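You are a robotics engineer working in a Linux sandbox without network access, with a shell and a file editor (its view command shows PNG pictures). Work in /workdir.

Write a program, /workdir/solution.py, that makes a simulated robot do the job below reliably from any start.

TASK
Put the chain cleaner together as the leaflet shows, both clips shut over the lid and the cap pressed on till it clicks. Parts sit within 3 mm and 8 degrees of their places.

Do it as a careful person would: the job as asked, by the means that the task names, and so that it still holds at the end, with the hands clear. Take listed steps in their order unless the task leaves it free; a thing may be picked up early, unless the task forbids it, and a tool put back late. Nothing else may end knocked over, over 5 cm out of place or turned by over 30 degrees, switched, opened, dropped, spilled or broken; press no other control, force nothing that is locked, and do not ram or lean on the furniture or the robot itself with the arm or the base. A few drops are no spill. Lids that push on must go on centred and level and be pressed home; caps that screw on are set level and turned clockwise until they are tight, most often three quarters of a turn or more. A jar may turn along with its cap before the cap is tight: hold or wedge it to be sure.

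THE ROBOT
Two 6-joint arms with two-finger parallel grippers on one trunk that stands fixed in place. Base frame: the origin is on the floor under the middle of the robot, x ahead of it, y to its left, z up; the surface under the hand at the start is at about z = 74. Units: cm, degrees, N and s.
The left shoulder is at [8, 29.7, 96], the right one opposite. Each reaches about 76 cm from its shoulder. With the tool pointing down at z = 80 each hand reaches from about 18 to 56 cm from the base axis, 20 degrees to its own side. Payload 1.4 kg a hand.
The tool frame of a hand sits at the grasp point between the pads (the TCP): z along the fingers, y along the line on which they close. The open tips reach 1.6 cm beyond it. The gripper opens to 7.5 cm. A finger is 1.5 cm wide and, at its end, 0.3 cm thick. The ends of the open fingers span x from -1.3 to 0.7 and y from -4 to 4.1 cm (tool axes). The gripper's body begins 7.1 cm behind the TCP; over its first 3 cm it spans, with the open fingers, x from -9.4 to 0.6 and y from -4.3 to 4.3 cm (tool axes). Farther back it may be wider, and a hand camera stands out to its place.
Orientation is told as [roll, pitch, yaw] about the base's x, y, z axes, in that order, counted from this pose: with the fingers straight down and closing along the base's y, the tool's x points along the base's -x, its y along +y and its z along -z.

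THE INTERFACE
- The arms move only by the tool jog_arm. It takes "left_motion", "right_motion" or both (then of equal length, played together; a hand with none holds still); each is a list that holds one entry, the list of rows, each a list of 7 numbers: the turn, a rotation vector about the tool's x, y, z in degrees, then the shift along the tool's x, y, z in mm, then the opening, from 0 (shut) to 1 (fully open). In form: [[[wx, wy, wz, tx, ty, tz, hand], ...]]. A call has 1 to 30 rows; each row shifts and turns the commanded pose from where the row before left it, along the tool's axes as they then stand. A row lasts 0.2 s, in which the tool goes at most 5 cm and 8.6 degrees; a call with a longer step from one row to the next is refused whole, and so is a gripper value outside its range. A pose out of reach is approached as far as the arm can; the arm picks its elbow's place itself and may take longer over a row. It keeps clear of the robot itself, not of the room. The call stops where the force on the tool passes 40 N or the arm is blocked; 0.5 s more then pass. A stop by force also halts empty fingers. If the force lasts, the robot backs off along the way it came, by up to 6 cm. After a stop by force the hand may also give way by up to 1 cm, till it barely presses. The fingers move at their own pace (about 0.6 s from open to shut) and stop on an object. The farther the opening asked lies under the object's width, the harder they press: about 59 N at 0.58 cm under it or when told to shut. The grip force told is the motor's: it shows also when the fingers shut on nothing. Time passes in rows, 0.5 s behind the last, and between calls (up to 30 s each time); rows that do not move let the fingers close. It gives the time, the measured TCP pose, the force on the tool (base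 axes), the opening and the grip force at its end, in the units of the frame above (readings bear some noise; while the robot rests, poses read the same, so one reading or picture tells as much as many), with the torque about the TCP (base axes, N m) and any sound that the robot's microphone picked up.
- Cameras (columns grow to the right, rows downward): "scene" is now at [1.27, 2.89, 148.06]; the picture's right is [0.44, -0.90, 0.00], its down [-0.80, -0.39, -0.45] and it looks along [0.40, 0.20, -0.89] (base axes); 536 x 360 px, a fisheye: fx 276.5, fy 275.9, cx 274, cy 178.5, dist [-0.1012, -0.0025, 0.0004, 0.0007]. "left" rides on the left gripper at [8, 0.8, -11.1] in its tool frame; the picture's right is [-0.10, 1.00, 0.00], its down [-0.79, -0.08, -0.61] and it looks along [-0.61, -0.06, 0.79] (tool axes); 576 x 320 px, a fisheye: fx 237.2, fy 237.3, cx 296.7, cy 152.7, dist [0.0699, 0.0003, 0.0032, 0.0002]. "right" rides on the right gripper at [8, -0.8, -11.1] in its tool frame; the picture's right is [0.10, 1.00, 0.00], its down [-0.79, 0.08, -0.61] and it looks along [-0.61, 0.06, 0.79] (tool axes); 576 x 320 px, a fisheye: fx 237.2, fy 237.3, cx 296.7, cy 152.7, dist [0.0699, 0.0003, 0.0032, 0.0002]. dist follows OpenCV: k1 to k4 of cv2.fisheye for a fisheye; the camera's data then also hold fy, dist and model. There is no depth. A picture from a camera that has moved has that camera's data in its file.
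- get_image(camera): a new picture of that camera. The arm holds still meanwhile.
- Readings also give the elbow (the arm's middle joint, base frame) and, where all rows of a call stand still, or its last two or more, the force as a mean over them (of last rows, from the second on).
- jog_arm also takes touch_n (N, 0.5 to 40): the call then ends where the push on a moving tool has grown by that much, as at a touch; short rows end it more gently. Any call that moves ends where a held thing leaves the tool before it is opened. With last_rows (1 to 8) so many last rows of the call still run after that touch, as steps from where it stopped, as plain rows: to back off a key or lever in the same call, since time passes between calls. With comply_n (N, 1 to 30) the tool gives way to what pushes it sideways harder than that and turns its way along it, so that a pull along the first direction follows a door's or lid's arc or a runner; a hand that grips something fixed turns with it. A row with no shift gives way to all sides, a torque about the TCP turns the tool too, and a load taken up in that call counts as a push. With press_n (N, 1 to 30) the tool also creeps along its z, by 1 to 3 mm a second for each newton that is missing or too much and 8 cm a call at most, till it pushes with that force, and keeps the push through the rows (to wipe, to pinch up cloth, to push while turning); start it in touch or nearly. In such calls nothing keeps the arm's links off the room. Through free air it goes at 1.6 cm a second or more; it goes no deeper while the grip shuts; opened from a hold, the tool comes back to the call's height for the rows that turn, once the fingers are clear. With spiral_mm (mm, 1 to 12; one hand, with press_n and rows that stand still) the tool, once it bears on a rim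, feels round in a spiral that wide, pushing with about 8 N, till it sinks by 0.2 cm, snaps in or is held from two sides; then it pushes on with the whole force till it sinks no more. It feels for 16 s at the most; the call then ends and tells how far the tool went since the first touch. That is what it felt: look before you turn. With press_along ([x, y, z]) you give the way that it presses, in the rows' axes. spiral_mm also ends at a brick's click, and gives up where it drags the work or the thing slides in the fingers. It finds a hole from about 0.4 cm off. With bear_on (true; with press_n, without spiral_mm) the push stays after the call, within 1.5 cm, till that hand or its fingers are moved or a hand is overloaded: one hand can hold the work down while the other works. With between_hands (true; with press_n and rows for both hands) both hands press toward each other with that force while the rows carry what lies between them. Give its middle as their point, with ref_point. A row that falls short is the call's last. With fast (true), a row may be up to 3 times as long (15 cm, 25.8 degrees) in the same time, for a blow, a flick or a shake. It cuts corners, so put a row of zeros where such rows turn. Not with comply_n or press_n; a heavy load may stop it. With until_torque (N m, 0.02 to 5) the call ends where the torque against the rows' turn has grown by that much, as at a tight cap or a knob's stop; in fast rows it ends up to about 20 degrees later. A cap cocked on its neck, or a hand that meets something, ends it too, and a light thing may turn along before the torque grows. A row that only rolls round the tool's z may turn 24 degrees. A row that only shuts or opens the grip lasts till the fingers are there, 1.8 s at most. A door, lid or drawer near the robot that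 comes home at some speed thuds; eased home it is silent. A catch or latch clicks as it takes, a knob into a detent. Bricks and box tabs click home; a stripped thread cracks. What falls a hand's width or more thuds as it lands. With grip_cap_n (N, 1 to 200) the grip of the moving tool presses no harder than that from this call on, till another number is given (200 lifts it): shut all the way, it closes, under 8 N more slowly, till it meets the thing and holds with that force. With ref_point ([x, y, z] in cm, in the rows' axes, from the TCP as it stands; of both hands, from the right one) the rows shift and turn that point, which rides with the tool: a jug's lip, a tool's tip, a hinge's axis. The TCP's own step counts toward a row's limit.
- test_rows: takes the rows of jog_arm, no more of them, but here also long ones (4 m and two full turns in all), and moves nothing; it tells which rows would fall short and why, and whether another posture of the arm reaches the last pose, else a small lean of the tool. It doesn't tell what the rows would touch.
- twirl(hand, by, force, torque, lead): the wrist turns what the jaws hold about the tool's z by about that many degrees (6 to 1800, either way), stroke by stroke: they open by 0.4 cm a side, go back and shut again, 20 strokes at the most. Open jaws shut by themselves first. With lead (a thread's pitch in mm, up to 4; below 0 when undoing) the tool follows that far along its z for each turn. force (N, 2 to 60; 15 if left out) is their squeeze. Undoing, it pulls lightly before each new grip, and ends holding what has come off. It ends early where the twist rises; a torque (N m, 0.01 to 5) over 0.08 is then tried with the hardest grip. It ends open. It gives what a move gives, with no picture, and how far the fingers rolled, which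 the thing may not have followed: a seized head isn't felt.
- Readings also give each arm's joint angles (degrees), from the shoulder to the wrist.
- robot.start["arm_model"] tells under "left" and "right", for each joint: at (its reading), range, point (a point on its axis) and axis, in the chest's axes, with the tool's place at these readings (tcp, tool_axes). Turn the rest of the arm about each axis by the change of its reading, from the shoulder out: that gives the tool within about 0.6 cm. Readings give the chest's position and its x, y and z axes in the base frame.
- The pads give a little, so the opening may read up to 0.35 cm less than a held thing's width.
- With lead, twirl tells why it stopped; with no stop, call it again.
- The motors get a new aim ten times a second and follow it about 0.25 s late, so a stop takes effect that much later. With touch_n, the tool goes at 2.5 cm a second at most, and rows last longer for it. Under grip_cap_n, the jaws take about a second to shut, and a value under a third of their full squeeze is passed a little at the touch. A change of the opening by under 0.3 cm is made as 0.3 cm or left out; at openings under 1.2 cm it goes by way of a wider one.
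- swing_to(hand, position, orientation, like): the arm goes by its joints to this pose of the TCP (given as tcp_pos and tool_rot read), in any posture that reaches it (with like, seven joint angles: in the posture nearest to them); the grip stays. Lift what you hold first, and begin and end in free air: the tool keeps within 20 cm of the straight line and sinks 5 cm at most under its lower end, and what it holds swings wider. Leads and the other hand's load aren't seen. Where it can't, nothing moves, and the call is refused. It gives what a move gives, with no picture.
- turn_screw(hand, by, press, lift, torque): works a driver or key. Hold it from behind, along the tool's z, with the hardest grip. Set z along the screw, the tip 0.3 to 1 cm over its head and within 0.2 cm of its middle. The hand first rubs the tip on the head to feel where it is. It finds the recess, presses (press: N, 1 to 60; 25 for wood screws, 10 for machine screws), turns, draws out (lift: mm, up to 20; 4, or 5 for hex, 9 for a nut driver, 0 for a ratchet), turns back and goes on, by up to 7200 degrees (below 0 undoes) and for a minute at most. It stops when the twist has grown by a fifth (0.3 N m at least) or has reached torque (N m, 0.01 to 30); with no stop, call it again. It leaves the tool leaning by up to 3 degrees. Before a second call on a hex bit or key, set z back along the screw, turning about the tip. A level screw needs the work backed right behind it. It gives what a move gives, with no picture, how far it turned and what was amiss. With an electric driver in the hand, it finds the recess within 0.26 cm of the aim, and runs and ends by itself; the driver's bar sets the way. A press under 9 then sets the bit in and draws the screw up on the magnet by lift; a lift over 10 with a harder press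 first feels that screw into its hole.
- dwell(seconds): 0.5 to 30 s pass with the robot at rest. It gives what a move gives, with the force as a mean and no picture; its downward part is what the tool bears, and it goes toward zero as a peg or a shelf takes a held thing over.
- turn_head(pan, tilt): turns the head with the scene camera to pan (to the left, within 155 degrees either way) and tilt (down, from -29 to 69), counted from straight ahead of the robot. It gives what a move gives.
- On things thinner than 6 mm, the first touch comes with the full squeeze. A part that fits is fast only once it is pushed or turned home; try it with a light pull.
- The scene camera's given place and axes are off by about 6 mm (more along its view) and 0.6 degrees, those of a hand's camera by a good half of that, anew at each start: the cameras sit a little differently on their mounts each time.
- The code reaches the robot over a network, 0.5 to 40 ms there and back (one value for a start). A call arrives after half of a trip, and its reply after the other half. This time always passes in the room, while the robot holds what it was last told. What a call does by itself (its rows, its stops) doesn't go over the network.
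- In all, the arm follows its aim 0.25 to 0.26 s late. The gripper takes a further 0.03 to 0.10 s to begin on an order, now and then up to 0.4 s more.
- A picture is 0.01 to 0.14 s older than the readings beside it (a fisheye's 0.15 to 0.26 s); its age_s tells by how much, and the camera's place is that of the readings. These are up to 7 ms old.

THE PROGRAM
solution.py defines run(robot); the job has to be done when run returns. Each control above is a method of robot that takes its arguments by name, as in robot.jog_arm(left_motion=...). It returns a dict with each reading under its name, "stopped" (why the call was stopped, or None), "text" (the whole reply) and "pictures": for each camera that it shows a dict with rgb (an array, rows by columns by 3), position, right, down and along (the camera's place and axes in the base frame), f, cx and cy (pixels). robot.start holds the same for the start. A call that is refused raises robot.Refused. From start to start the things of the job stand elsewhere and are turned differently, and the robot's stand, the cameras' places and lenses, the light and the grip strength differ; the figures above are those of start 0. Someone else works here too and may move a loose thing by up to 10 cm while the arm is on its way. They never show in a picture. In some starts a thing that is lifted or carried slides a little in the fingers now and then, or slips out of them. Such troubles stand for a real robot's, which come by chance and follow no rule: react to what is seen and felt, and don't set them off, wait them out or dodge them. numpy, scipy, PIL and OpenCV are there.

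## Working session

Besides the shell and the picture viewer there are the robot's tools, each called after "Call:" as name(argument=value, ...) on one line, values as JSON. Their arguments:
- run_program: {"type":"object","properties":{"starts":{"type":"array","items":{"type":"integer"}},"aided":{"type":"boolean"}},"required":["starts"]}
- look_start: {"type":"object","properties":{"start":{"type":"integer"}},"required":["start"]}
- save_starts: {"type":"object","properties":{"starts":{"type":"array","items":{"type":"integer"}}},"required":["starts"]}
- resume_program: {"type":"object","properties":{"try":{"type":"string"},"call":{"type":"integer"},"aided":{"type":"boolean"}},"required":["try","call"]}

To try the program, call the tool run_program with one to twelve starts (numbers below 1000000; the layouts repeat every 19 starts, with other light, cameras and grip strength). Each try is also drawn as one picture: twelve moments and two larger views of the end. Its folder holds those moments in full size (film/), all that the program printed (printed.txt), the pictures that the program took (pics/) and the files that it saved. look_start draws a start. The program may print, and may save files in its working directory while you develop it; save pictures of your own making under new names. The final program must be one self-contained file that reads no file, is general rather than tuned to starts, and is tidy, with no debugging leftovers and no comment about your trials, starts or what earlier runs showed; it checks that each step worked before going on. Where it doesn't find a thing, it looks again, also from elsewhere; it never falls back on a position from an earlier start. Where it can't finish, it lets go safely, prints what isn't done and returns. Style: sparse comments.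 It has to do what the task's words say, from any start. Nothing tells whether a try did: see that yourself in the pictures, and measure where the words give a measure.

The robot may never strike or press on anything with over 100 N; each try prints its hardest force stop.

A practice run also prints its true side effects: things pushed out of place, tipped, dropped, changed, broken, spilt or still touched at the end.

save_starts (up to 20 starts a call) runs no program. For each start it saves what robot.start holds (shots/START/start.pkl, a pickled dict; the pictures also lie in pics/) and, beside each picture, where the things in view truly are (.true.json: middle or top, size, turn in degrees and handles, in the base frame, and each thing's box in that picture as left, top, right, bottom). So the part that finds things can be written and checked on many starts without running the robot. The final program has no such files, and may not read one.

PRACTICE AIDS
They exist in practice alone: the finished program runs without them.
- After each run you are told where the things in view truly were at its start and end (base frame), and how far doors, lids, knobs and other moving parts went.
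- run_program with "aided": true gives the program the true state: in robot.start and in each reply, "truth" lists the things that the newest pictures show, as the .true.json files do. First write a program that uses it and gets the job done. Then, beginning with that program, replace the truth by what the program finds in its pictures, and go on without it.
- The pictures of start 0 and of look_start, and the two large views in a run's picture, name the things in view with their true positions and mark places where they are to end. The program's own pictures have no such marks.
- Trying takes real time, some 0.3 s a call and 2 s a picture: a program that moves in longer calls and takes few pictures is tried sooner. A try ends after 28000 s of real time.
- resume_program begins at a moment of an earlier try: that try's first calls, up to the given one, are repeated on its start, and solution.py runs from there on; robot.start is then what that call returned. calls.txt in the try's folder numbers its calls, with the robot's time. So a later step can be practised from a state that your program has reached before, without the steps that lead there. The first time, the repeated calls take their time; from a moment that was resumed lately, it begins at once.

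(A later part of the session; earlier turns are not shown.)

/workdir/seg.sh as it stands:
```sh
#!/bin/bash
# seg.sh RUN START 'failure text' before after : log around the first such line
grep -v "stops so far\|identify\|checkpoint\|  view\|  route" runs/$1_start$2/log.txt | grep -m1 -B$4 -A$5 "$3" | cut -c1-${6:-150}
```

```bash
cd /workdir && cat src/m_job.py
```

```text
# ---------------------------------------------------------------- the job

class Seat:
    """A part's place, how far above it the part meets a rim, and the play that it has there."""

    def __init__(self, place, entry, play, turns, top, base="tub", tip=(0, 0, 0), span=(0, 0), floor=0.0, ceiling=np.inf,
                 dip=0.45, sunk=0.17, above=((0.2, 0, 0.5),), lead=(0, 0), sight=(0, 1, 0), limits=(0.27, 6)):
        self.place, self.entry, self.play, self.base = shift(*place), entry, np.array(play), base
        self.tolerance = spread(*0.75 * self.play, 0.12, *turns)
        self.tip = shift(*tip)  # the point that goes in first
        self.ends = np.array([(*span, 0)]) * [[1], [-1]]  # from there to both ends that must sink in
        self.floor, self.ceiling = floor, ceiling  # the fingertips end between these heights
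        self.top = top  # where to press on the part
        self.above = above  # the way down to the opening
        self.lead = np.array([*lead, 0])  # where to aim first
        self.dip, self.sunk, self.sight, self.limits = dip, sunk, sight, limits

    def chance(self, errors, soft):
        x, y, yaw = np.abs(np.moveaxis(errors, -1, 0))
        return sigmoid((self.play[0] - x) / soft) * sigmoid((self.play[1] - y - yaw * self.ends[0, 0]) / soft)


def wheel_seat(x):
    return Seat((x, 0, 4.1), 0.97, (0.12, 0.05), (1.2, 8, 1.5), (0, 0, 1.6), span=(0, 1.5), floor=4.9, sunk=0.31, limits=(0.3, 10))


SEATS = {
    "magnet": Seat((*CUP, 0.35), 1.05, (0.055, 0.055), (2, 2, 10), (0, 0, 2.2), ceiling=1.95,
                   above=((0, -0.6, 2), (0, -0.5, 0.6), (0.2, 0, 0.5)), limits=(0.5, 14)),
    "sponge": Seat((6.11, 0, 0.35), 3.25, (0.11, 0.12), (1.2, 1.2, 1.5), (0, 0, 5.35), floor=5.25,
                   above=((-0.25, 0, 1.8), (-0.25, 0, 0.5))),
    "brush 1": wheel_seat(NOTCHES[0]),
    "paddle": wheel_seat(NOTCHES[1]),
    "brush 2": wheel_seat(NOTCHES[2]),
    "handle": Seat((SLOT - 0.04, -6.72, 0.2), 2.42, (0.05, 0.06), (1.5, 1.5, 2), (0, 2.3, 2.1), tip=(0, 4.3, 0), dip=0.3,
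                   above=((0, -0.6, 1.5), (0, -0.6, 0.6), (0.2, -0.05, 0.5)), lead=(0.04, 0.05), sight=(-0.75, 0.65, 0), limits=(0.3, 6)),
    "lid": Seat((0, 0, 4.25), 0.55, (0.2, 0.1), (1.2, 0.7, 0.7), (-1.5, 0, 2.8), span=(7.5, 0),
                above=((3.5, 0, 1.5), (-0.6, 0.2, 1.5, 6, 18, 1.2), (-0.6, 0.2, 0.5, 6, 18, 1.2)), limits=(0.3, 3)),
    "cap": Seat((0, 0, 3.05), 0.62, (0.055, 0.055), (1.5, 1.5, 15), (0, 0, 1.26), base="lid", dip=0.35, limits=(0.35, 8)),
}
HEEL = shift(-7.5, 2.2)  # the corner of the lid that goes on first
HEAD_VIEWS = ((35, 55), (-18, 55), (10, 55))
GAP = 0.25
SLIM = 1.5


class Job(Hands):
    def __init__(self, robot):
        super().__init__(robot)
        self.site, self.done = None, []

    def unknown(self):
        return [name for name, thing in self.things.items() if thing.T is None]

    def scan(self, views=HEAD_VIEWS):
        """Maps the table with the head camera. Gives, for each missing thing, places where it may be."""
        hints = []
        for hand in HANDS:
            self.park(hand)
        for pan, tilt in views:
            self.rig.turn_head(pan, tilt)
            picture = self.rig.look("scene")
            self.finder.map(picture)
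            for name in self.unknown():
                hints += [(score, name, T[:3, 3]) for score, T in self.finder.search(picture, name) if score > 0.3]
        return [hint[1:] for hint in sorted(hints, key=lambda h: (h[1] != "tub", -h[0]))]

    def inspect(self, point):
        """Looks at a place from near by, and takes in whatever missing thing shows there."""
        views = []
        for hand in HANDS:
            busy = [self.planner.claim(other(hand))] if self.held(other(hand)) else []
            cost, q = self.planner.view(hand, point[None], lambda d: 1.5 * (1 + d[2]), keep_clear=busy)
            views.append((cost + 4 * bool(self.held(hand)), q, hand))
        _, q, hand = min(views, key=lambda v: v[0])
        if q is None:
            return
        self.travel(hand, q, None if self.held(hand) else OPEN)
        self.see(hand, *[name for name, thing in self.things.items() if thing.T is not None and thing.parent is None])
        for name in self.unknown():
            self.finder.identify(self.picture, name)
        self.finder.map(self.picture)

    def search(self, *wanted):
        """Looks till the wanted things are known: where they were, where the head camera hints, then everywhere."""
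        def visit(places):
            looked, glimpses = [], self.finder.glimpses
            while (glimpses or places) and set(wanted) & set(self.unknown()):
                name, point = (glimpses or places).pop(0)
                if name in self.unknown() and all(np.linalg.norm(point - p) > 5 for p in looked):
                    looked.append(point)
                    self.inspect(np.r_[point[:2], TABLE + 1.5])

        around = [(0, 0, 0)] + [apply(turn(z=a), np.array([7, 0, 0])) for a in self.planner.random.uniform(0, 120) + np.arange(0, 360, 120)]
        visit([(name, self.things[name].last + step) for name in wanted if self.things[name].last is not None for step in around])
        for thorough in (False, True):
            missing = [name for name in wanted if name in self.unknown()]
            if missing:
                visit([hint for hint in self.scan() if hint[0] in missing])
            if missing and thorough:
                spots = self.finder.blind_spots()
                visit([(name, point) for point in spots for name in missing])

    def prepare(self):
        for hand in HANDS:
            self.rig.follow(hand, self.rig.joint_path(hand, [PARK]), OPEN)
            if hand not in self.world.calibrated:
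                self.rig.look(hand)
        for name, point in self.scan():
            if name in self.unknown() and name == "tub":
                self.inspect(point)
        self.search(*KINDS)

    def seek(self, *names):
        """Looks for some things, and for whatever else has gone from its place, so that nothing is set on it."""
        lost = [n for n in self.unknown() if n in names or self.things[n].last is not None and not self.things[n].sought]
        self.search(*lost)
        for name in lost:
            self.things[name].sought += 1

    def need(self, name):
        self.seek(name)
        if name in self.unknown():
            raise Failed(f"the {name} was not found")

    def move(self, name, aside=False):
        """Carries a thing to a better place. Where it is hemmed in, its neighbour is set aside instead."""
        _, pick, goal = self.planner.transfer(name, self.goals(name)[aside:], name != "tub")
        if pick is None:
            if self.things[name].parent is None:
                self.planner.stubborn[name] += 1
                neighbours = self.planner.near(apply(self.world.pose(name), self.world.cloud(name)), 2.5, name)
                if neighbours and not aside and self.planner.stubborn[name] % 2:
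                    self.move(neighbours[0], aside=True)
                self.lose(name)
            raise Failed(f"the {name} is out of reach")
        say("  move", name, pick.hand, round(pick.cost, 1), goal[:2, 3], round(yaw_of(goal)))  #D
        self.take(name, pick)
        self.put_down(pick.hand, name, goal)

    def misplaced(self, coming=None):
        """Chooses the site for the work, where the left hand works well and the right one can watch.
        Gives the things to be moved for it."""
        self.need("tub")
        tub, site = self.world.pose("tub"), self.planner.work_pose()
        patience = np.inf if "handle" in self.done else 6 if self.done else 3
        if self.things["tub"].parent is None and self.planner.site_cost(tub) < self.planner.site_cost(site) + patience:
            self.site = tub
            return [name for name in self.planner.in_the_way(tub) if name != coming and self.planner.stubborn[name] < 2]
        self.site = site
        return self.planner.in_the_way(site) + ["tub"]

    def goals(self, name):
        return [(0, self.site)] * (name == "tub") + self.planner.spots(name, self.site)[:150]

    def set_up_tub(self, coming):
        for _ in range(8):
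            names = self.misplaced(coming)
            if not names:
                return
            self.move(names[0])
        raise Failed("the tub could not be set up")

    def fetch(self, name):
        for hop in range(4):
            self.need(name)
            picks = self.planner.picks(name, "left", True)
            if picks and picks[0].cost < 2.5 + 2 * hop:
                return self.take(name, picks[0])
            self.move(name)
        raise Failed(f"the {name} could not be taken")

    def holding(self, name, x, y, z, pitch=0, roll=0, yaw=0):
        """The left hand's pose that has the part so far from its mouth. The lid may lean on its heel."""
        lean = HEEL @ turn(z=yaw) @ turn(y=-pitch) @ turn(x=-roll) @ inv(HEEL)
        return self.mouth(name) @ shift(x, y, z) @ lean @ inv(self.things[name].T @ SEATS[name].tip)

    def watch(self, name):
        """Sets the right hand's camera to see a part's place from the front, out of the left hand's way."""
        seat, planner, width = SEATS[name], self.planner, self.rig.arms["left"].width + 1
        poses = [self.holding(name, *at) for at in ((0, 0, 0), (0, 0, -seat.entry), (0, 0, 3.5), *seat.above)]
        joints = [q for q in (self.rig.solve("left", T) for T in poses) if q is not None] + [self.rig.joints("left")]
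        claims, palm = [planner.claim("left", q, width) for q in joints], [(None, MODELS["palm"][0], poses[0], None)]
        length = 1 + seat.ends[0, 0]
        points = apply(self.mouth(name), box(-length, length, -0.3 * length, 0.3 * length, -2, 2))
        front, own = self.world.pose("tub")[:3, :3] @ seat.sight, unit(points.mean(0) - apply(poses[0], np.array(LENS)))
        for extra in (0, 1.5, 3.5):
            _, q = planner.view("right", points, lambda d: 4 * (d @ own) ** 2 + (1 - d @ front), SLIM,
                                [(centres, radii + extra) for centres, radii in claims], palm, aside=38)
            if q is not None:
                self.travel("right", q, SLIM)
                if self.rig.hindrance("left", joints, width) != "arm":
                    return self.unsettle_arm("right")
        raise Failed("the right hand finds no place to watch from")

    def check_work(self, name, hands=HANDS):
        """Updates the part and the tub, and makes sure that both are there."""
        work, there = [name, "tub"] + ["lid"] * (name == "cap"), []
        for hand in hands:
            covered = name == "lid" and np.linalg.norm(self.offset(name)[0][:2]) < 2
            there.append(self.check_grip(hand, *work[:1 if covered else None]) if self.held(hand) == name else self.see(hand, *work))
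        if all(not seen.get("tub") and not seen.get("lid") for seen in there):
            if not self.finder.identify(self.picture, "tub"):
                self.lose("tub")
            raise Moved("the tub is not where it was")
        return [seen[name] for seen in there]

    def mouth(self, name):
        seat = SEATS[name]
        return self.world.pose(seat.base) @ shift(z=seat.entry) @ seat.place @ seat.tip

    def offset(self, name):
        """The part's error from its mouth in x, y and yaw, and the height of its higher end."""
        T = inv(self.mouth(name)) @ self.world.pose(name) @ SEATS[name].tip
        return np.r_[T[:2, 3], np.radians(yaw_of(T))], apply(T, SEATS[name].ends)[:, 2].max()

    def approach(self, name):
        above = SEATS[name].above
        for points in (above[:1], above[1:]):
            if points:
                self.check_work(name)
                self.rig.line("left", [self.holding(name, *point) for point in points])

    def start_afresh(self, name):
        """Goes back up, and doubts what the pictures have told so far."""
        way = [(0, 0, 1.5), SEATS[name].above[0]] if name == "lid" else SEATS[name].above[::-1]
        self.rig.line("left", [self.holding(name, *point) for point in way])
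        for moved in (name, "tub"):
            self.unsettle(moved)
        for hand in HANDS:
            self.unsettle_arm(hand)

    def engage(self, name):
        """Sets the part down on its opening by the shoulder alone, hop after hop, till it sinks in.
        Each miss tells where the opening is not."""
        rig, thing, seat = self.rig, self.things[name], SEATS[name]
        guesses = self.planner.random.standard_t(4, (3000, 3)) * (0.05, 0.05, 0.001 * seat.ends[0, 0]) + seat.lead
        belief, rim = np.ones(len(guesses)), 0.0

        def swung(height):
            return rig.joints("left") + np.eye(6)[1] * (height - self.offset(name)[1]) / down[2]

        for hop in range(24):
            if hop % 8 == 0:
                if hop:
                    self.start_afresh(name)
                self.approach(name)
                belief, rim = belief ** 0.6, 0.0
            down = rig.arms["left"].kin.jacobian(rig.joints("left"), self.mouth(name)[:3, 3])[:3, 1]
            aim = guesses[(seat.chance(guesses[:500, None] - guesses, 0.02) @ belief).argmax()] if hop else seat.lead
            for _ in range(1 if hop % 8 else 2):
                if hop % 2 == 0:
                    self.check_work(name)
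                goal = shift(*down * GAP / down[2]) @ self.mouth(name) @ pose(rot((0, 0, aim[2])), (*aim[:2], rim))
                if np.abs(self.miss("left", thing.T @ seat.tip, goal, seat.tolerance, False)[0][3:5]).max() > 3.5:
                    say("    ASKEW")  #D
                    self.approach(name)
                error = self.steer("left", thing.T @ seat.tip, goal, seat.tolerance, arc=True)
                if self.offset(name)[1] > rim + GAP + 0.9:
                    raise Failed(f"something is in the way of the {name}")
            if (error * seat.tolerance)[:2].max() > 0.2:
                say("    WIDE", error)  #D
                continue
            inside = rig.tool_at("left", swung(rim - 0.12))
            deeper = shift(*-0.08 * unit(down[:2]), -seat.dip) @ inside
            rig.follow("left", [swung(rim - 0.12)] * 3 + rig.straight("left", [inside, deeper], 0.15), free=False)
            landed, height = self.offset(name)
            say("    HOP", name, hop, self.steered, 10 * aim * (1, 1, 5.7), 10 * landed * (1, 1, 5.7), round(10 * height, 1))  #D
            self.unsettle("tub", 0.15)
            if height < rim - seat.sunk:
                self.unsettle("tub")
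                self.unsettle(name, 0.5)
                self.check_work(name)
                say("    IN?", round(10 * self.offset(name)[1], 1))  #D
                if self.offset(name)[1] < rim - seat.sunk:
                    return
            landed[:2] -= (down @ self.mouth(name)[:3, :2]) / down[2] * min(0, height - rim)
            belief *= 1 - 0.8 * seat.chance(landed - guesses, 0.012)
            rim += 0.5 * np.clip(self.offset(name)[1] - rim, -0.05, 0.15)
            rig.follow("left", [swung(rim + GAP + 0.1)])
        raise Failed(f"the {name} does not go in")

    def hook_lid(self):
        """Hooks the leaning lid over a corner of the tub. While it swings level, it draws the tub along,
        first lengthways and then sideways, and so lines it up."""
        lid = self.things["lid"]

        def hover(*point):
            self.steer("left", lid.T @ HEEL, self.holding("lid", *point) @ lid.T @ HEEL, SEATS["lid"].tolerance, tries=4)
            self.tell("HOVER")  #D

        def draw(points, x, y):
            self.rig.line("left", [self.holding("lid", *point) for point in points], step=0.11, free=False)
            self.things["tub"].T = self.things["tub"].T @ shift(x, y)
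            self.unsettle("tub", 0.8)
            self.check_work("lid", ["right"])
            self.tell("DRAWN")  #D

        for _ in range(5):
            self.approach("lid")
            for z in (0.2, -0.4):
                self.check_work("lid", ["right"])
                self.rig.line("left", [self.holding("lid", -0.6, 0.2, z, 6, 18, 1.2)], step=0.2, free=False)
                hover(-0.6, 0.2, z, 6, 18, 1.2)
            draw([(0.2, 0.2, -0.4, 6, 18, 1.2), (0.3, 0.2, -0.4, 2, 18, 1.2), (0.6, 0.2, -0.4, 0, 18, 1.2)], 0.55, 0)
            draw([(0.2, -0.2, -0.4, 0, 18), (0.2, -0.45, -0.4, 0, 7), (0.2, -0.8, -0.42, 0, 2), (0.2, -0.85, -0.45)], 0.15, -0.8)
            if self.offset("lid")[1] > -0.3 and np.abs(self.offset("lid")[0][:2]).max() < 0.3:
                draw([(0, 0, -0.75)], 0, 0)
            self.check_work("lid")
            self.tell("LEVEL")  #D
            if self.offset("lid")[1] < -0.17:
                return
            self.start_afresh("lid")
        raise Failed("the lid does not go on")

    def tell(self, label):  #D
        T = inv(self.mouth("lid")) @ self.world.pose("lid")  #D
        say("    " + label, self.steered, "heel", 10 * ((T @ HEEL)[:3, 3] - HEEL[:3, 3]), "rot", np.degrees(rotvec(T[:3, :3])), "high", round(10 * self.offset("lid")[1], 1), self.rig.reply["left_ft_force"])  #D

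    def lower(self, name):
        """Leads an engaged part down to its seat."""
        world, seat, before = self.world, SEATS[name], np.inf
        for push in range(7):
            height = self.offset(name)[1]
            tips = (inv(world.pose(seat.base)) @ world.pose("left") @ shift(z=1.6))[2, 3]
            left = np.clip(height + seat.entry, tips - seat.ceiling, tips - seat.floor)
            say("    DOWN", push, round(height + seat.entry, 2), round(tips - seat.floor, 2), self.rig.reply["left_ft_force"])  #D
            if left < 0.14 or left < (0.32 if push < 4 else max(0.4, seat.entry / 2)) and before - left < 0.04:
                return
            step = min(left + 0.1 + 0.12 * push, max(1.0, left / 2), tips - seat.floor)
            self.rig.line("left", [self.holding(name, 0, 0, height - step)], step=0.3, free=False)
            self.unsettle("tub")
            self.unsettle(name, 0.3)
            self.check_work(name)
            before = left
        raise Failed(f"the {name} jams")

    def insert(self, name):
        """Brings the held part into its place and lets it go."""
        seat = SEATS[name]
        checkpoint(self, "insert")  #D
        self.travel("left", shift(z=2.5) @ self.holding(name, *seat.above[0]))
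        self.unsettle(name, 0.3)
        self.unsettle("tub", 0.3)
        self.check_grip("left", name, "tub")
        self.watch(name)
        if name == "lid":
            self.hook_lid()
        else:
            self.engage(name)
        self.lower(name)
        self.let_go("left", name, 0.45)
        self.world.put(name, seat.base, seat.place, np.zeros(6))
        self.lift("left", 4)

    def sits(self, name):
        """Looks at a part that was let go, and tells whether it is in its place."""
        seat = SEATS[name]
        self.unsettle("tub", 0.5)
        self.unsettle(name)
        if True not in self.check_work(name):
            self.lose(name)
            raise Failed(f"the {name} is not in its place")
        T, axis = inv(seat.place) @ self.things[name].T, 1 if self.things[name].kind in (*REST, "handle") else 2
        errors = np.maximum(apply(T @ seat.tip - seat.tip, seat.ends), (-np.inf, -np.inf, -0.1))
        distance, angle = np.linalg.norm(errors, axis=1).max(), np.degrees(np.arccos(min(1, T[axis, axis])))
        say("    SEATED", name, 10 * (T @ seat.tip - seat.tip)[:3, 3], round(angle, 1), round(10 * distance, 1))  #D
        return distance < seat.limits[0] and angle < seat.limits[1]

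    def second_look(self, name):
        point, depth, _, yaws, _ = GRIPS[KINDS[name]][0]
        self.need("tub")
        self.travel("left", shift(z=5) @ self.world.pose("tub") @ SEATS[name].place @ grasp(point, depth, yaws[0], 0), OPEN)
        return self.sits(name)

    def press(self, name, forces, aside=0.0):
        """Presses on a fitted part with the shut fingers, harder and harder till it clicks."""
        rig, world, tips, yaw = self.rig, self.world, shift(z=1.6), GRIPS[KINDS[name]][0][3][0]

        def goal(up):
            point = apply(world.pose(name), np.array(SEATS[name].top) + (0, aside, 0))
            return shift(*point + (0, 0, up)) @ turn(z=yaw_of(world.pose("tub")) + yaw) @ pose(DOWN)

        self.travel("left", goal(3) @ inv(tips), 0)
        rig.line("left", [goal(0.7) @ inv(tips)])
        self.check_work(name)
        self.steer("left", tips, goal(0.4), spread(0.12, 0.12, 0.2, 2, 2, 5), arc=True)
        rig.line("left", [goal(-0.1) @ inv(tips)], free=False)
        for force in forces:
            rig.bear_down("left", force, tips[:3, 3])
            say("    PRESS", force, rig.reply["left_ft_force"], 10 * (inv(goal(0)) @ world.pose("left") @ tips)[:3, 3], rig.heard)  #D
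            if self.clicked():
                break
        rig.bear_down("left", 0, tips[:3, 3])
        self.lift("left", 3)

    def clicked(self):
        return "snap" in self.rig.heard or "click" in self.rig.heard

    def fit(self, name):
        if self.things[name].parent == "tub" and self.second_look(name):
            return
        if self.held("left") != name:
            self.set_up_tub(name)
            self.fetch(name)
        self.rig.heard = ""
        self.insert(name)
        placed = self.sits(name)
        if name == "cap":
            if placed:
                self.press(name, (8, 14, 20, 26, 31))
                placed = self.clicked()
        elif (name == "lid" or not placed) and np.linalg.norm((self.things[name].T - SEATS[name].place)[:2, 3]) < 0.5:
            self.press(name, (20,) if name == "lid" else (6,))
            placed = self.sits(name)
        if not placed:
            raise Failed(f"the {name} does not sit right")

    def shut_clip(self, side):
        """Swings a clip up with one finger of the leaning hand, then squeezes it home."""
        rig, world, finger = self.rig, self.world, shift(0, side * OPEN / 2, 1.1)
        width = 3.3 + (3.3 if world.clips[-side] < 5 else 2.48)

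        def lip(angle, lean, out=0.0, back=0.0):
            point, slant = apply(clip_pose(side, angle), np.array([0, 0.6, 2.26])), turn(x=-side * lean) @ turn(y=-pitch * lean)
            return world.pose("tub") @ shift(1.3, *point[1:]) @ slant @ pose(DOWN) @ shift(0, side * out, -back)

        self.need("tub")
        self.park("right")
        if world.clips[side] < 80:
            rig.heard = ""
            self.press("lid", (22,), 1.3 * side)
        rooms = {}
        for pitch in (0, 0.2, 0.4, 0.6):  # tilting the hand as well draws the wrist away from what stands behind
            q = rig.solve("left", lip(80, 48, 0.5) @ inv(finger))
            rooms[pitch] = -np.inf if q is None else min(0.5, self.planner.room(*self.planner.balls("left", q, OPEN), [])) - pitch
        pitch = max(rooms, key=rooms.get)
        say("    pitch", rooms)  #D
        self.travel("left", lip(80, 48, 0.7, 4) @ inv(finger), OPEN)
        for back in (1.5, 0):
            self.check_work("lid", ["left"])
            rig.line("left", [lip(80, 48, 0.5, back) @ inv(finger)])
        self.check_work("lid", ["left"])
        self.steer("left", finger, lip(80, 48, 0.3), spread(0.25, 0.2, 0.2, 3, 3, 3), tries=4)
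        stroke = [lip(angle, lean) @ inv(finger) for angle, lean in ((65, 45), (50, 38), (35, 28), (22, 15), (12, 0))]
        rig.line("left", stroke, step=0.4, free=False)
        world.set_clips({side: 14})
        self.unsettle("tub", 0.5)
        self.see("left", "tub", "lid")
        rig.line("left", [world.pose("tub") @ grasp((1.1, side * (3.3 - width / 2), 5.45), 0.5, 0, 0)], free=False)
        rig.heard = ""
        for force in (15, 25, 36, 48):
            rig.grip("left", 0, force)
            reached = rig.arms["left"].width
            say("    CLIP", side, force, reached, rig.reply["left_grasp_force"], rig.heard)  #D
            if self.clicked() or reached < width:
                break
        rig.grip("left", OPEN)
        self.lift("left", 4)
        self.unsettle("tub")
        if not self.clicked() and abs(reached - width + 0.1) > 0.15:
            raise Failed("a clip does not shut")
        world.set_clips({side: 0})
        self.check_work("lid", ["left"])

    def recover(self, keep=None, stuck=False):
        """Frees the hands and puts down what they hold, except for a part to be kept for another try."""
        for hand in HANDS:
            self.rig.reset_command(hand)
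        self.separate()
        for hand in HANDS:
            name = self.held(hand)
            if name and self.rig.arms[hand].width < 0.6:
                self.lose(name)
            if self.world.pose(hand)[2, 3] < TABLE + 11:
                if not self.held(hand) and self.rig.arms[hand].opening == 0:
                    self.rig.grip(hand, self.rig.arms[hand].width + 1)
                self.lift(hand, 4)
        for hand in sorted(HANDS, key=lambda h: -self.world.pose(h)[2, 3]) if stuck else ():
            with suppress(Failed):
                self.park(hand)
        for hand in filter(self.held, HANDS):
            name = self.held(hand)
            self.seek()
            if "tub" in self.unknown() or self.misplaced() or (hand, name) != ("left", keep):
                goal = self.planner.set_down(name, self.goals(name))
                if goal is None:
                    raise Failed(f"there is no place for the {name}")
                self.put_down(hand, name, goal)

    def attempt(self, step, *arguments, tries=9):
        keep, reasons = None, []
        for n in range(tries):
            try:
                if n:
                    self.recover(keep, stuck=reasons[-1] in reasons[:-1])
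                say("STEP", step.__name__, arguments, n)  #D
                checkpoint(self)  #D
                return step(*arguments)
            except Failed as reason:
                say("  FAILED", reason)  #D
                checkpoint(self, "failed")  #D
                reasons.append(str(reason))
                keep = arguments[0] if isinstance(reason, Moved) and step == self.fit else None
                if n == tries - 1:
                    raise

    def withdraw(self):
        self.recover()
        for hand in HANDS:
            self.park(hand)

    def assemble(self):
        """Does the steps in the leaflet's order. Gives those that are not done, and why."""
        steps = {name: (self.fit, name) for name in SEATS if name != "cap"}
        steps.update({"back clip": (self.shut_clip, 1), "front clip": (self.shut_clip, -1), "cap": (self.fit, "cap")})
        try:
            self.attempt(self.prepare, tries=3)
            for name, step in steps.items():
                self.attempt(*step)
                self.done.append(name)
        except Failed as reason:
            return [name for name in steps if name not in self.done], reason
        return [], None
```

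```bash
cd /workdir && cat src/k_hands.py src/z_run.py
```

```text
# ---------------------------------------------------------------- handling things

SQUEEZE = {"sponge": 12, "cap": 18, "handle": 55, "magnet": 45}
NUDGED = spread(0.25, 0.25, 0.005, 0.05, 0.05, 2)
GRIPPED = spread(0.08, 0.015, 0.08, 0.6, 1.5, 0.6)
SLID = spread(0.12, 0, 0.12, 0, 2.5, 0)
SWUNG = spread(0.08, 0, 0.08, 0, 6, 0)
SUBSETS = [[j for j in range(6) if n >> j & 1] for n in range(1, 64)]


class Hands:
    def __init__(self, robot):
        self.rig = Rig(robot)
        self.world, self.things = self.rig.world, self.rig.world.things
        self.finder = Finder(self.world)
        self.planner = Planner(self.rig, self.finder)
        self.picture, self.facing = None, 0.0

    def held(self, hand):
        return next((name for name, thing in self.things.items() if thing.parent == hand), None)

    def unsettle(self, name, scale=1.0):
        """Allows for a thing having moved, in the ways that it can."""
        thing = self.things[name]
        if thing.parent in HANDS:
            self.world.loosen(name, scale * (SWUNG if name == "handle" else SLID), thing.pads)
        elif thing.parent is None:
            self.world.loosen(name, scale * NUDGED, pose(thing.T[:3, :3].T))
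        else:
            self.world.loosen(name, scale * spread(0.1, 0.1, 0.12, 2, 2, 2))

    def unsettle_arm(self, hand):
        self.world.fade(("play", hand), np.ones(6), 2 * PLAY)

    def reshape(self, picture, names):
        """The sponge is as narrow as the grip makes it."""
        sponge = self.things["sponge"]
        sponge.shape(MODELS["sponge"])
        if sponge.parent in HANDS:
            across = "y" if abs(sponge.T[1, 1]) > 0.7 else "x"
            sponge.shape(sponge_model(**{across: min(1.76, self.rig.arms[sponge.parent].width / 2 + 0.02)}))
        if "paddle" in names:
            self.world.turn_blades(picture)

    def swing_of(self, picture, name):
        """The pose, swung about the pads, in which a held thing fits the picture best."""
        world, thing = self.world, self.things[name]
        hand, camera, others = world.pose(thing.parent), world.camera(picture)[0], [b for b in world.bodies() if b[0] != name]
        return max((thing.T @ thing.pads @ turn(y=a) @ inv(thing.pads) for a in range(-56, 57, 7)),
                   key=lambda T: world.match(picture, camera, [(None, thing.solids[0][0], hand @ T, None)], others, 3)[0])

    def retries(self, picture, name):
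        """Under which shares of its edges a thing is sought anew, and from which poses."""
        thing = self.things[name]
        if thing.parent == picture.camera:
            yield 0.45 if name == "magnet" else 0.9, lambda: thing.T
            yield 0.35, lambda: thing.gripped
            if name in ("sponge", "handle"):
                yield 0.68, lambda: self.swing_of(picture, name)
        elif not (name == "magnet" and thing.parent in HANDS):  # from the side, its glints pass for edges
            yield 0.55, lambda: thing.T

    def see(self, hand, *names):
        """Takes a picture and updates the things from it. Tells for each whether it was there (None: out of view)."""
        world, names = self.world, [name for name in names if self.things[name].T is not None]
        self.picture = picture = self.rig.look(hand)
        self.reshape(picture, names)
        x, P, share = world.fit(picture, [hand] + names)
        for name in names:
            thing = self.things[name]
            own = thing.parent == hand
            for limit, guess in self.retries(picture, name):
                if share[name] is not None and share[name] < limit and (own or world.bare_share(picture, name) > 0.25):
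                    before = world.P.copy(), thing.T
                    thing.T = guess()
                    self.unsettle(name, 3)
                    if not own:
                        self.unsettle_arm(hand)
                    again = world.fit(picture, [hand] + names)
                    if (again[2][name] or 0) > max(share[name] + 0.1, 0.48):
                        say("      MOVED", name, round(share[name], 2), limit)  #D
                        x, P, share = again
                    else:
                        world.P, thing.T = before
        there = {name: None if share[name] is None else bool(share[name] > 0.28) for name in names}
        if False in there.values():
            x, P, _ = world.fit(picture, [hand] + [name for name in names if there[name]])
        world.accept(x, P)
        report(self, hand, share)  #D
        self.things["paddle"].shape(MODELS["paddle"])
        if there.get("tub") and self.things["tub"].parent is None:
            self.check_facing(picture)
        return there

    def check_facing(self, picture):
        self.facing = min(1.0, self.facing + self.world.facing(picture))
        if self.facing < -0.4:
            self.facing = 0.4
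            self.world.hand_over("tub", None, turn(z=180))
            raise Moved("the tub stands the other way round")

    def in_view(self, name):
        T = inv(self.world.camera(self.picture)[0]) @ self.world.pose(name)
        return self.picture.shows(self.picture.project(apply(T, self.things[name].cloud())), 8).all()

    def travel(self, hand, goal, opening=None):
        """Goes to joint angles or a pose by a clear way; an idle other arm makes room."""
        q = goal if goal.ndim == 1 else self.rig.solve(hand, goal, -7)
        if q is None:
            raise Failed(f"the {hand} hand cannot reach there")
        idle = self.held(other(hand)) is None and np.abs(self.rig.joints(other(hand)) - PARK).max() > 5
        path, apart, hindrance = self.planner.route(hand, q, opening, 0.1 if idle else 1)
        if apart < APART and idle:
            self.park(other(hand))
            path, _, hindrance = self.planner.route(hand, q, opening, 1)
        if hindrance == "arm":
            raise Failed("the other arm is in the way")
        self.rig.follow(hand, path, opening)

    def park(self, hand):
        if np.abs(self.rig.joints(hand) - PARK).max() > 5:
            self.rig.follow(hand, self.planner.route(hand, PARK, None, 1)[0])

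    def separate(self):
        """Draws the arms apart where they have come too near each other."""
        rig, planner = self.rig, self.planner
        for hand in sorted(HANDS, key=lambda h: -self.world.pose(h)[2, 3]):
            partner, ways = planner.claim(other(hand)), []
            if planner.apart(planner.claim(hand), partner) > APART:
                return
            for x, y in np.mgrid[-4:5:4, -4:5:4].reshape(2, -1).T:
                q = rig.solve(hand, shift(x, y, 3) @ self.world.pose(hand))
                if q is not None and rig.hindrance(hand, rig.joint_path(hand, [q]), rig.arms[hand].width) is None:
                    room = planner.room(*planner.balls(hand, q, rig.arms[hand].width), planner.obstacles(hand))
                    ways.append((planner.apart(planner.claim(hand, q), partner) + 3 * min(0, room), q))
            if ways and (self.world.pose(hand)[2, 3] > TABLE + 9 or self.held(hand) is None):
                rig.follow(hand, rig.joint_path(hand, [max(ways, key=lambda w: w[0])[1]]))

    def lift(self, hand, height):
        """Raises the hand, drawing it in where it is at the end of its reach."""
        T = self.world.pose(hand)
        inward = unit(self.rig.arms[hand].kin.foot - T[:2, 3])
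        goals = [shift(*inward * d, height) @ T for d in (0, 0.5, 1.5, 3, -2)]
        self.rig.line(hand, [next((G for G in goals if self.rig.solve(hand, G) is not None), goals[0])])

    def miss(self, hand, local, goal, tolerance, arc):
        """Error of a frame on the tool from its goal and what each joint does to it, both in tolerances.
        With arc, it is the error that would remain after the shoulder alone has set the height."""
        T, axes = self.world.pose(hand) @ local, np.kron(np.eye(2), goal[:3, :3].T)
        error = axes @ np.r_[goal[:3, 3] - T[:3, 3], rotvec(goal[:3, :3] @ T[:3, :3].T)]
        J = axes @ self.rig.arms[hand].kin.jacobian(self.rig.joints(hand), apply(inv(self.world.base(hand)[0]), T[:3, 3]))
        M = np.eye(6)
        M[:2, 2] = -arc * J[:2, 1] / J[2, 1]
        return M @ error / tolerance, M @ J / tolerance[:, None]

    def steer(self, hand, local, goal, tolerance, arc=False, tries=8):
        """Joints stop with some scatter, so few are moved at a time, again and again till the error is small."""
        for n in range(tries):
            error, J = self.miss(hand, local, goal, tolerance, arc)
            self.steered = n  #D
            if np.abs(error).max() < 1:
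                break
            best = (-np.inf, None)
            for joints in SUBSETS:
                A, step = J[:, joints], np.zeros(6)
                step[joints] = np.linalg.solve(A.T @ A + 0.05 * np.eye(len(joints)), A.T @ error)
                rest, scatter = np.abs(error - J @ step), np.sqrt((A * A).sum(1) * 0.16 ** 2 + 0.02)
                chance = np.log(special.ndtr((1 - rest) / scatter) - special.ndtr((-1 - rest) / scatter) + 1e-12).sum()
                best = max(best, (chance - 0.1 * rest @ rest, step), key=lambda t: t[0])
            self.rig.follow(hand, [self.rig.joints(hand) + best[1] / max(1, np.abs(best[1]).max() / 2.5)], least=0.02)
        return np.abs(self.miss(hand, local, goal, tolerance, arc)[0])

    def confirm(self, hand, name, anew=False):
        """Makes sure that a loose thing still lies where it was."""
        before = self.world.pose(name)
        near = [n for n, t in self.things.items() if n != name and t.T is not None and t.parent is None
                and np.linalg.norm(t.T[:2, 3] - before[:2, 3]) < (24 if n == "tub" else 12)]
        for n in near + [name]:
            self.unsettle(n, 0.1)
        for n, there in self.see(hand, name, *near).items():
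            if there is False and (n == name or self.in_view(n)) and not self.finder.identify(self.picture, n):
                self.lose(n)
        if anew:
            self.finder.identify(self.picture, name)
        moved = inv(before) @ self.world.pose(name)
        if np.linalg.norm(moved[:3, 3]) > 2 or moved[2, 2] < 0.9 or PERIOD.get(self.things[name].kind, 1) and moved[0, 0] < 0.94:
            raise Moved(f"the {name} has moved")

    def lose(self, name):
        thing = self.things[name]
        say("    LOST", name)  #D
        if thing.T is not None:
            thing.last, thing.sought = self.world.pose(name)[:3, 3], 0
        thing.T = thing.parent = None
        thing.rests[1:] = FALLEN.get(thing.kind, [])

    def take(self, name, pick):
        hand, rig, world, thing = pick.hand, self.rig, self.world, self.things[name]

        def goal(up=0.0):
            return shift(z=up) @ world.pose(name) @ pick.symmetry @ pick.grip

        self.park(other(hand))
        self.travel(hand, goal(4), pick.opening)
        self.confirm(hand, name, anew=name == "handle" and thing.parent is None)
        rig.line(hand, [goal(1.8)])
        self.confirm(hand, name)
        self.steer(hand, np.eye(4), goal(1.8), spread(0.25, 0.2, 0.4, 2.5, 3, 3), tries=3)
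        rig.line(hand, [goal()])
        self.confirm(hand, name)
        self.steer(hand, shift(z=1.1), goal() @ shift(z=1.1), spread(0.13, 0.12, 0.11, 1.2, 2, 2), tries=6)
        rig.grip(hand, 0, SQUEEZE.get(thing.kind, 22))
        width = rig.arms[hand].width
        say("    took", name, "width", width, rig.reply[hand + "_grasp_force"])  #D
        skew = wrap(yaw_of(pick.grip) - 90, 180)
        if name == "sponge" and 3 < abs(skew) < 70 and 0.8 < width < 1.8:  # it has turned its narrow way between the pads
            pick = Pick(0, hand, pick.symmetry @ turn(z=skew), turn(z=-skew) @ pick.grip, 2.0)
        if not -(2.2 if name == "sponge" else 0.55) < width - pick.width < 0.35:
            rig.grip(hand, pick.opening)
            self.unsettle(name, 2)
            raise Failed(f"the {name} is not in the fingers")
        world.hand_over(name, hand, pick.symmetry)
        thing.pads, thing.width = pick.grip @ shift(z=1.1), pick.width
        pads = thing.T @ thing.pads
        squared = pose(rot(np.cross(pads[:3, 1], (0, 1, 0))) @ pads[:3, :3], pads[:3, 3] * (1, 0, 1))
        thing.gripped = squared @ inv(thing.pads)
        world.put(name, hand, thing.gripped, np.zeros(6))
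        world.loosen(name, GRIPPED, thing.pads)
        self.see(hand, name)
        self.lift(hand, 3)
        self.check_grip(hand, name)

    def let_go(self, hand, name, gap):
        """Opens the fingers till they are clear of a thing by the gap."""
        opening = min(OPEN, self.things[name].width + 2 * gap)
        for _ in range(5):
            with suppress(Stopped):
                self.rig.grip(hand, opening)
                if self.rig.arms[hand].width > opening - 0.25:
                    return
                say("    WEDGED", self.rig.arms[hand].width)  #D
                self.rig.grip(hand, self.rig.arms[hand].width - 0.35)
                self.lift(hand, 0.3)

    def check_grip(self, hand, name, *others):
        self.unsettle(name, 0.07)
        there = self.see(hand, name, *others)
        if self.rig.arms[hand].width < 0.6:
            raise Failed(f"the {name} has slipped")
        return there

    def put_down(self, hand, name, goal):
        rig, world, thing = self.rig, self.world, self.things[name]
        self.park(other(hand))
        self.travel(hand, shift(z=3) @ goal @ inv(thing.T))
        self.check_grip(hand, name)
        rig.line(hand, [shift(z=0.7) @ goal @ inv(thing.T)])
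        self.steer(hand, thing.T, shift(z=0.5) @ goal, spread(0.4, 0.4, 0.3, 1.5, 1.5, 3), tries=4)
        rig.line(hand, [shift(z=TABLE - 0.12 - apply(world.pose(name), thing.cloud())[:, 2].min()) @ world.pose(hand)], free=False)
        T = world.pose(name)
        say("    set down", round(apply(T, thing.cloud())[:, 2].min() - TABLE, 2), round(tilt_of(T), 1))  #D
        if apply(T, thing.cloud())[:, 2].min() > TABLE + 0.7:
            self.finder.block(apply(T, thing.cloud()))
            raise Failed(f"something lies under the {name}")
        self.let_go(hand, name, 0.75)
        world.put(name, None, thing.on_table(*T[:2, 3], yaw_of(T)), 2 * NUDGED)
        self.lift(hand, 4)
        self.confirm(hand, name)


def run(robot):
    job = Job(robot)
    left_over, reason = job.assemble()
    try:
        job.attempt(job.withdraw, tries=3)
    except Failed as problem:
        print(f"The hands could not be cleared: {problem}.")
    if left_over:
        print(f"Not done: {', '.join(left_over)} ({reason}).")
```

```bash
cd /workdir && ./seg.sh 043 90 'SEATED paddle' 25 25 200; echo ------; ./seg.sh 043 86 'jams' 30 3 200; cat dev.py | head -120
```

```text
      [269] l paddle 0.73 handle 0.93 cap 0.93 err [-13.4   9.6   0.5] 0.5
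      [271] l paddle 0.68 handle 0.95 cap 0.92 err [-13.5  10.1   0.5] 0.5
      [273] l paddle 0.59 handle 0.83 cap 0.92 err [-13.7  10.    0.5] 0.6
    took paddle width 1.94 20.2
      [281] l paddle 0.70 err [-14.    9.8   0.3] 0.8
      [283] l paddle 0.75 err [-13.   10.3   1. ] 0.8
      [285] l paddle 0.63 tub 0.58 rel.err [-0.  -0.9  0.5] -0.6 true [ 2.2 -1.4 38. ] y1 t0
      [294] l paddle 0.62 tub 0.61 rel.err [ 0.  -0.9  0.5] -0.6 true [ 2.2 -1.4 38. ] y1 t0
      [295] r paddle 0.84 tub 0.83 rel.err [ 0.3 -0.9  0.1] -0.5 true [ 2.2 -1.4 38. ] y1 t0
      [297] l paddle 0.52 tub 0.51 rel.err [ 0.2 -0.1  0.3] -0.1 true [-0.  -1.2 13. ] y0 t0
      [298] r paddle 0.71 tub 0.82 rel.err [ 0.2 -0.1  0.3] -0.1 true [-0.  -1.2 13. ] y0 t0
      [303] l paddle 0.56 tub 0.54 rel.err [-0.3 -0.3 -0.1] -0.2 true [ 0.6  0.1 12. ] y0 t1
      [304] r paddle 0.68 tub 0.80 rel.err [-0.2 -0.3 -0.1] -0.2 true [ 0.6  0.1 12. ] y0 t1
    HOP paddle 0 0 [0. 0. 0.] [-0.7 -0.1 -0.3] -6.3
      [306] l paddle 0.43 tub 0.50 rel.err [-0.3 -1.   0.3] -0.2 true [-0.7  0.7  3. ] y0 t1
      [307] r paddle 0.70 tub 0.81 rel.err [-0.1 -1.   0.1] -0.3 true [-0.7  0.7  3. ] y0 t1
    IN? -6.6
    DOWN 0 0.31 0.44 [1.0, -0.5, 0.3]
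      [309] l paddle 0.42 tub 0.52 rel.err [-0.4 -0.7  0. ] -0.3 true [-0.4 -0.2 -0. ] y0 t1
      MOVED paddle 0.17 0.55
      [310] r paddle 0.53 tub 0.85 rel.err [-0.3 -0.7  0.9] -0.3 true [-0.4 -0.2 -0. ] y0 t1
    DOWN 1 0.09 0.14 [-0.2, 0.1, 0.1]
      MOVED paddle 0.49 0.55
      [313] l paddle 0.80 tub 0.51 rel.err [-1.1 -0.3  1.3] 2.7 true [-0.4 -0.2 -0. ] y0 t0
      [314] r paddle 0.49 tub 0.84 rel.err [-1.3 -0.3  1.8] 2.7 true [-0.4 -0.2 -0. ] y0 t0
    SEATED paddle [-1.4 -0.2  1.7] 6.1 3.8
      [318] l paddle 0.68 tub 0.57 rel.err [-1.3 -0.2  1.7] 3.0 true [-0.4 -0.2 -0. ] y0 t0
      [319] r paddle 0.49 tub 0.84 rel.err [-1.3 -0.2  1.7] 3.0 true [-0.4 -0.2 -0. ] y0 t0
    PRESS 6 [-4.1, 0.1, 8.2] [ 0.6  0.4 -0.1] 
      [326] l paddle 0.88 tub 0.58 rel.err [-1.2 -0.1  1.9] 3.8 true [-0.4 -0.2 -0. ] y0 t0
      [327] r paddle 0.55 tub 0.83 rel.err [-1.1 -0.1  1.6] 3.7 true [-0.4 -0.2 -0. ] y0 t0
    SEATED paddle [-1.3 -0.   1.6] 7.4 4.0
  FAILED the paddle does not sit right
STEP fit ('paddle',) 1
      [347] l paddle 0.87 tub 0.61 rel.err [-1.   0.1  1.8] 3.0 true [-0.4 -0.2 -0. ] y0 t0
      [348] r
    SEATED paddle [-1.2  0.2  1.8] 7.0 3.9
      MOVED paddle 0.5 0.55
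      [350] l paddle 0.72 tub 0.53 rel.err [-3.5  0.9  2.1] 6.3 true [-0.4 -0.2 -0. ] y0 t0
      MOVED paddle 0.3 0.55
      [352] l paddle 0.54 tub 0.62 rel.err [-2.7 -1.1  4. ] 6.3 true [-0.4 -0.2 -0. ] y0 t0
      MOVED paddle 0.37 0.55
      [354] l paddle 0.52 tub 0.78 rel.err [-1.1 -2.1  3.8] 6.5 true [-0.4 -0.2 -0. ] y0 t0
    took paddle width 2.0 19.4
      [362] l paddle 0.48 err [-11.8   8.9   4.1] 3.9
      [364] l paddle 0.42 err [-12.4   8.6   3.8] 1.7
      MOVED paddle 0.43 0.9
      [366] l paddle 0.56 tub 0.61 rel.err [-3.8  1.8  6.9] 1.3 true [ 5.4 -2.2 34. ] y-5 t12
      [375] l paddle 0.51 tub 0.59 rel.err [-3.7  1.9  6.8] 0.2 true [ 5.4 -2.2 34. ] y-4 t12
      [376] r paddle 0.41 tub 0.80 rel.err [-2.5  1.7  4.5] 0.2 true [ 5.4 -2.2 34. ] y-4 t12
      [378] l paddle 0.55 tub 0.51 rel.err [-2.9  1.4  4.6] 0.0 true [ 2.2 -2.1 11. ] y0 t9
------
      [259] r brush 1 0.82 tub 0.80 rel.err [ 0.1 -0.   0.3] 0.1 true [ 4.3 -0.7 41. ] y0 t1
      [261] l brush 1 0.41 tub 0.56 rel.err [-0.4 -0.   0.5] -0.2 true [ 1.3  1.4 12. ] y0 t1
      [262] r brush 1 0.88 tub 0.81 rel.err [-0.3 -0.   0.4] -0.1 true [ 1.3  1.4 12. ] y0 t1
      [265] l brush 1 0.42 tub 0.57 rel.err [-0.1 -0.8  0.5] -0.2 true [ 1.3  1.4 12. ] y0 t1
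      [266] r brush 1 0.86 tub 0.81 rel.err [-0.  -0.8  0.5] -0.2 true [ 1.3  1.4 12. ] y0 t1
    HOP brush 1 0 1 [0. 0. 0.] [-0.9  0.5  0.2] -4.5
      [269] l brush 1 0.40 tub 0.55 rel.err [-0.3 -0.2  0.2] 0.2 true [-0.5  0.7  5. ] y0 t2
      [270] r brush 1 0.88 tub 0.80 rel.err [-0.2 -0.2  0.2] 0.2 true [-0.5  0.7  5. ] y0 t2
    IN? -4.5
    DOWN 0 0.52 0.61 [-0.8, 0.4, 1.6]
      [272] l brush 1 0.38 tub 0.61 rel.err [-0.3 -0.2  0.5] 0.2 true [-0.5  0.7  5. ] y0 t1
      [273] r brush 1 0.91 tub 0.81 rel.err [-0.2 -0.2  0.3] 0.2 true [-0.5  0.7  5. ] y0 t1
    DOWN 1 0.53 0.63 [-0.7, 0.2, 2.8]
      [275] l brush 1 0.39 tub 0.65 rel.err [-0.2 -0.2  0.2] 0.2 true [-0.5  0.7  5. ] y0 t1
      [276] r brush 1 0.89 tub 0.81 rel.err [-0.2 -0.2  0.2] 0.2 true [-0.5  0.7  5. ] y0 t1
    DOWN 2 0.52 0.62 [0.5, -0.7, 3.9]
      [278] l brush 1 0.38 tub 0.62 rel.err [-0.2 -0.2  0.3] 0.2 true [-0.5  0.7  5. ] y0 t1
      [279] r brush 1 0.89 tub 0.82 rel.err [-0.1 -0.2  0.2] 0.2 true [-0.5  0.7  5. ] y0 t1
    DOWN 3 0.52 0.62 [-0.1, -1.0, 4.5]
      [281] l brush 1 0.39 tub 0.64 rel.err [-0.1 -0.1  0.2] 0.3 true [-0.5  0.7  5. ] y0 t1
      [282] r brush 1 0.89 tub 0.80 rel.err [-0.1 -0.1  0.2] 0.2 true [-0.5  0.7  5. ] y0 t1
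    DOWN 4 0.52 0.61 [0.2, -0.3, 4.8]
      [284] l brush 1 0.40 tub 0.61 rel.err [-0.  -0.   0.1] 0.3 true [-0.5  0.7  5. ] y0 t1
      [285] r brush 1 0.86 tub 0.80 rel.err [-0.  -0.1  0.2] 0.2 true [-0.5  0.7  5. ] y0 t1
    DOWN 5 0.53 0.6 [2.9, -1.7, 5.0]
      [287] l brush 1 0.38 tub 0.59 rel.err [-0.1 -0.   0.3] 0.4 true [-0.5  0.7  5. ] y0 t1
      [288] r brush 1 0.86 tub 0.81 rel.err [-0.  -0.   0.2] 0.4 true [-0.5  0.7  5. ] y0 t1
    DOWN 6 0.52 0.6 [1.2, -1.5, 4.8]
      [290] l brush 1 0.38 tub 0.63 rel.err [ 0.4 -1.3 -0.4] 0.3 true [-0.9  1.6  5. ] y0 t2
      [291] r brush 1 0.89 tub 0.80 rel.err [ 0.4 -1.2 -0.4] 0.4 true [-0.9  1.6  5. ] y0 t2
  FAILED the brush 1 jams
      [303] l brush 1 0.69 err [ 7.9 -0.4 -0.2] -0.1
    set down 0.03 0.0
      [308] l brush 1 0.86 paddle 0.83 brush 2 0.90 err [ 9.3 -1.1  0.5] 0.3


import pickle as _pk, time as _time, traceback as _tb
LOG = []
_f = None
def say(*a):
    global _f
    if _f is None: _f = open('log.txt', 'w')
    np.set_printoptions(precision=1, suppress=True, linewidth=200)
    print(*a, file=_f); _f.flush()
def _snap(w):
    return dict(x=w.x.copy(), P=w.P.astype(np.float32), arms={h: (a.q.copy(), a.aim.copy(), a.width) for h, a in w.arms.items()},
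                things={n: (t.parent, None if t.T is None else t.T.copy()) for n, t in w.things.items()}, clips=dict(w.clips), wood=dict(w.wood), mounts=dict(w.mounts))
class Spy:
    def __init__(s, r): s.r = r; s.start = r.start; s.Refused = r.Refused; s.n = 0; s.truth = r.start.get('truth'); s.rig = None
    def __getattr__(s, k):
        def call(**kw):
            rep = getattr(s.r, k)(**kw); s.n += 1
            if k == 'get_image':
                s.truth = rep.get('truth'); s.last = len(LOG)
                LOG.append(('pic', kw['camera'], rep['pictures'][kw['camera']], _snap(s.rig.world), s.truth, s.n))
            elif k != 'test_rows':
                extra = [l for l in rep['text'].split('\n') if not l.startswith(('left_', 'right_', 'time', 'chest', 'head')) and 'joints allow' not in l]
                if rep['stopped'] or any(extra): say('   [%d] %s' % (s.n, k), rep['stopped'], ' | '.join(extra)[:300])
                LOG.append(('go', k, {a: b for a, b in rep.items() if a not in ('pictures', 'truth', 'text')}, {h: a.aim.copy() for h, a in s.rig.arms.items()}, s.n))
            return rep
        return call
_TR = {'cleaner tub': 'tub', 'round magnet': 'magnet', 'sponge': 'sponge', 'brush': 'brush', 'paddle': 'paddle', 'cleaner lid': 'lid', 'black handle': 'handle', 'filler': 'cap'}
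VERBOSE = False
def true_things(lay):
    out = {}; b = 0
    for t in lay or []:
        for k, v in _TR.items():
            if k in t['name']:
                if v == 'brush': b += 1; v = f'brush {b}'
                out[v] = (np.array(t['centre']), t['yaw'], t.get('tilt', 0))
    return out
_MID = {'tub': (0, -1.1, 2.4), 'magnet': (0, 0, 1.1), 'sponge': (0, 0, 2.7), 'handle': (0, 0, 1.15), 'lid': (0, 0, 1.85), 'cap': (0, 0, .65)}
def report(job, hand, share):
    w = job.world; spy = job.rig.robot; tr = true_things(spy.truth); s = f'      [{spy.n}] {hand[0]}'; E = {}
    LOG[spy.last] = LOG[spy.last][:6] + (_snap(w),)
    for n, v in share.items():
        if n in HANDS or v is None: continue
        s += f' {n} {v:.2f}'; kind = KINDS[n]; T = w.pose(n); c = apply(T, np.array(_MID.get(kind, (0, 0, 0.))))
        cand = [t for k, t in tr.items() if KINDS[k] == kind]
        if cand:
            t = min(cand, key=lambda t: np.linalg.norm(t[0] - c)); p = PERIOD.get(kind, 180); E[n] = (c - t[0], wrap(yaw_of(T) - t[1], p) if p else 0, t)
    keys = list(E)
    if len(keys) >= 2 and keys[1] == 'tub' and w.things[keys[0]].parent:
        R = w.pose('tub')[:3, :3].T; t, u = E[keys[0]][2], E['tub'][2]
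        s += f' rel.err {10 * R @ (E[keys[0]][0] - E["tub"][0])} {E[keys[0]][1] - E["tub"][1]:.1f}'
        place = SEATS[keys[0]].place if keys[0] != 'cap' else SEATS['lid'].place @ SEATS['cap'].place
        s += f' true {10 * (turn(z=-u[1])[:3, :3] @ (t[0] - u[0]) + _MID["tub"] - apply(place, np.array(_MID.get(KINDS[keys[0]], (0, 0, 0.)))))} y{wrap(t[1] - u[1], 180):.0f} t{t[2]}' + (f' TUBTILT {u[2]}' if u[2] else '')
    elif keys: s += f' err {10 * E[keys[0]][0]} {E[keys[0]][1]:.1f}'
    say(s)
def save():
    chunk, k, n = [], 0, 0
    for e in LOG + [None]:
        if e is None or n == 45:
            _pk.dump(chunk, open(f'log{k:02d}.pkl', 'wb')); chunk, k, n = [], k + 1, 0
        if e: chunk.append(e); n += e[0] == 'pic'

def begin(robot):
    spy = Spy(robot); job = Job(spy); spy.rig = job.rig
    return job
CHECK = {}
def _plain(o, skip): return {k: v for k, v in vars(o).items() if k not in skip}
def checkpoint(job, label=''):
    spy = job.rig.robot
    if not hasattr(spy, 'n'): return
    CHECK[spy.n] = _pk.dumps(dict(world=_plain(job.world, ('arms', 'things', 'slot', 'found', 'latest')), things={n: _plain(t, ('solids',)) for n, t in job.things.items()},
        arms={h: _plain(a, ()) | {'kin': vars(a.kin)} for h, a in job.rig.arms.items()}, finder=_plain(job.finder, ('world',)),
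        job=_plain(job, ('rig', 'world', 'things', 'finder', 'planner', 'picture')), still=job.rig.still))
    say(f'  <checkpoint {spy.n} {label}>'); _pk.dump(CHECK, open('check.pkl', 'wb'))
def revive(robot, run, n):
    c = _pk.loads(_pk.load(open(f'/workdir/runs/{run}/check.pkl', 'rb'))[n])
    if 'arm_model' not in robot.start:
        class R: pass
        first = _pk.load(open('/workdir/shots/0/start.pkl', 'rb')); real = robot; robot = R(); robot.start = first; robot.Refused = getattr(real, 'Refused', None)
    else: real = robot
    spy = Spy(robot); job = Job(spy); spy.rig = job.rig; spy.r = real; spy.n = n
    vars(job.world).update(c['world']); job.world.set_clips({}); vars(job.finder).update(c['finder']); vars(job).update(c['job']); job.rig.still = c['still']
    for k, v in c['things'].items():
        t = job.things[k]; vars(t).update(v)
        if t.parent in HANDS and t.width is None: t.width = c['arms'][t.parent]['width'] + .1

    for h, v in c['arms'].items():
        a = job.rig.arms[h]; vars(a.kin).update(v.pop('kin')); vars(a).update(v)
    return job
```

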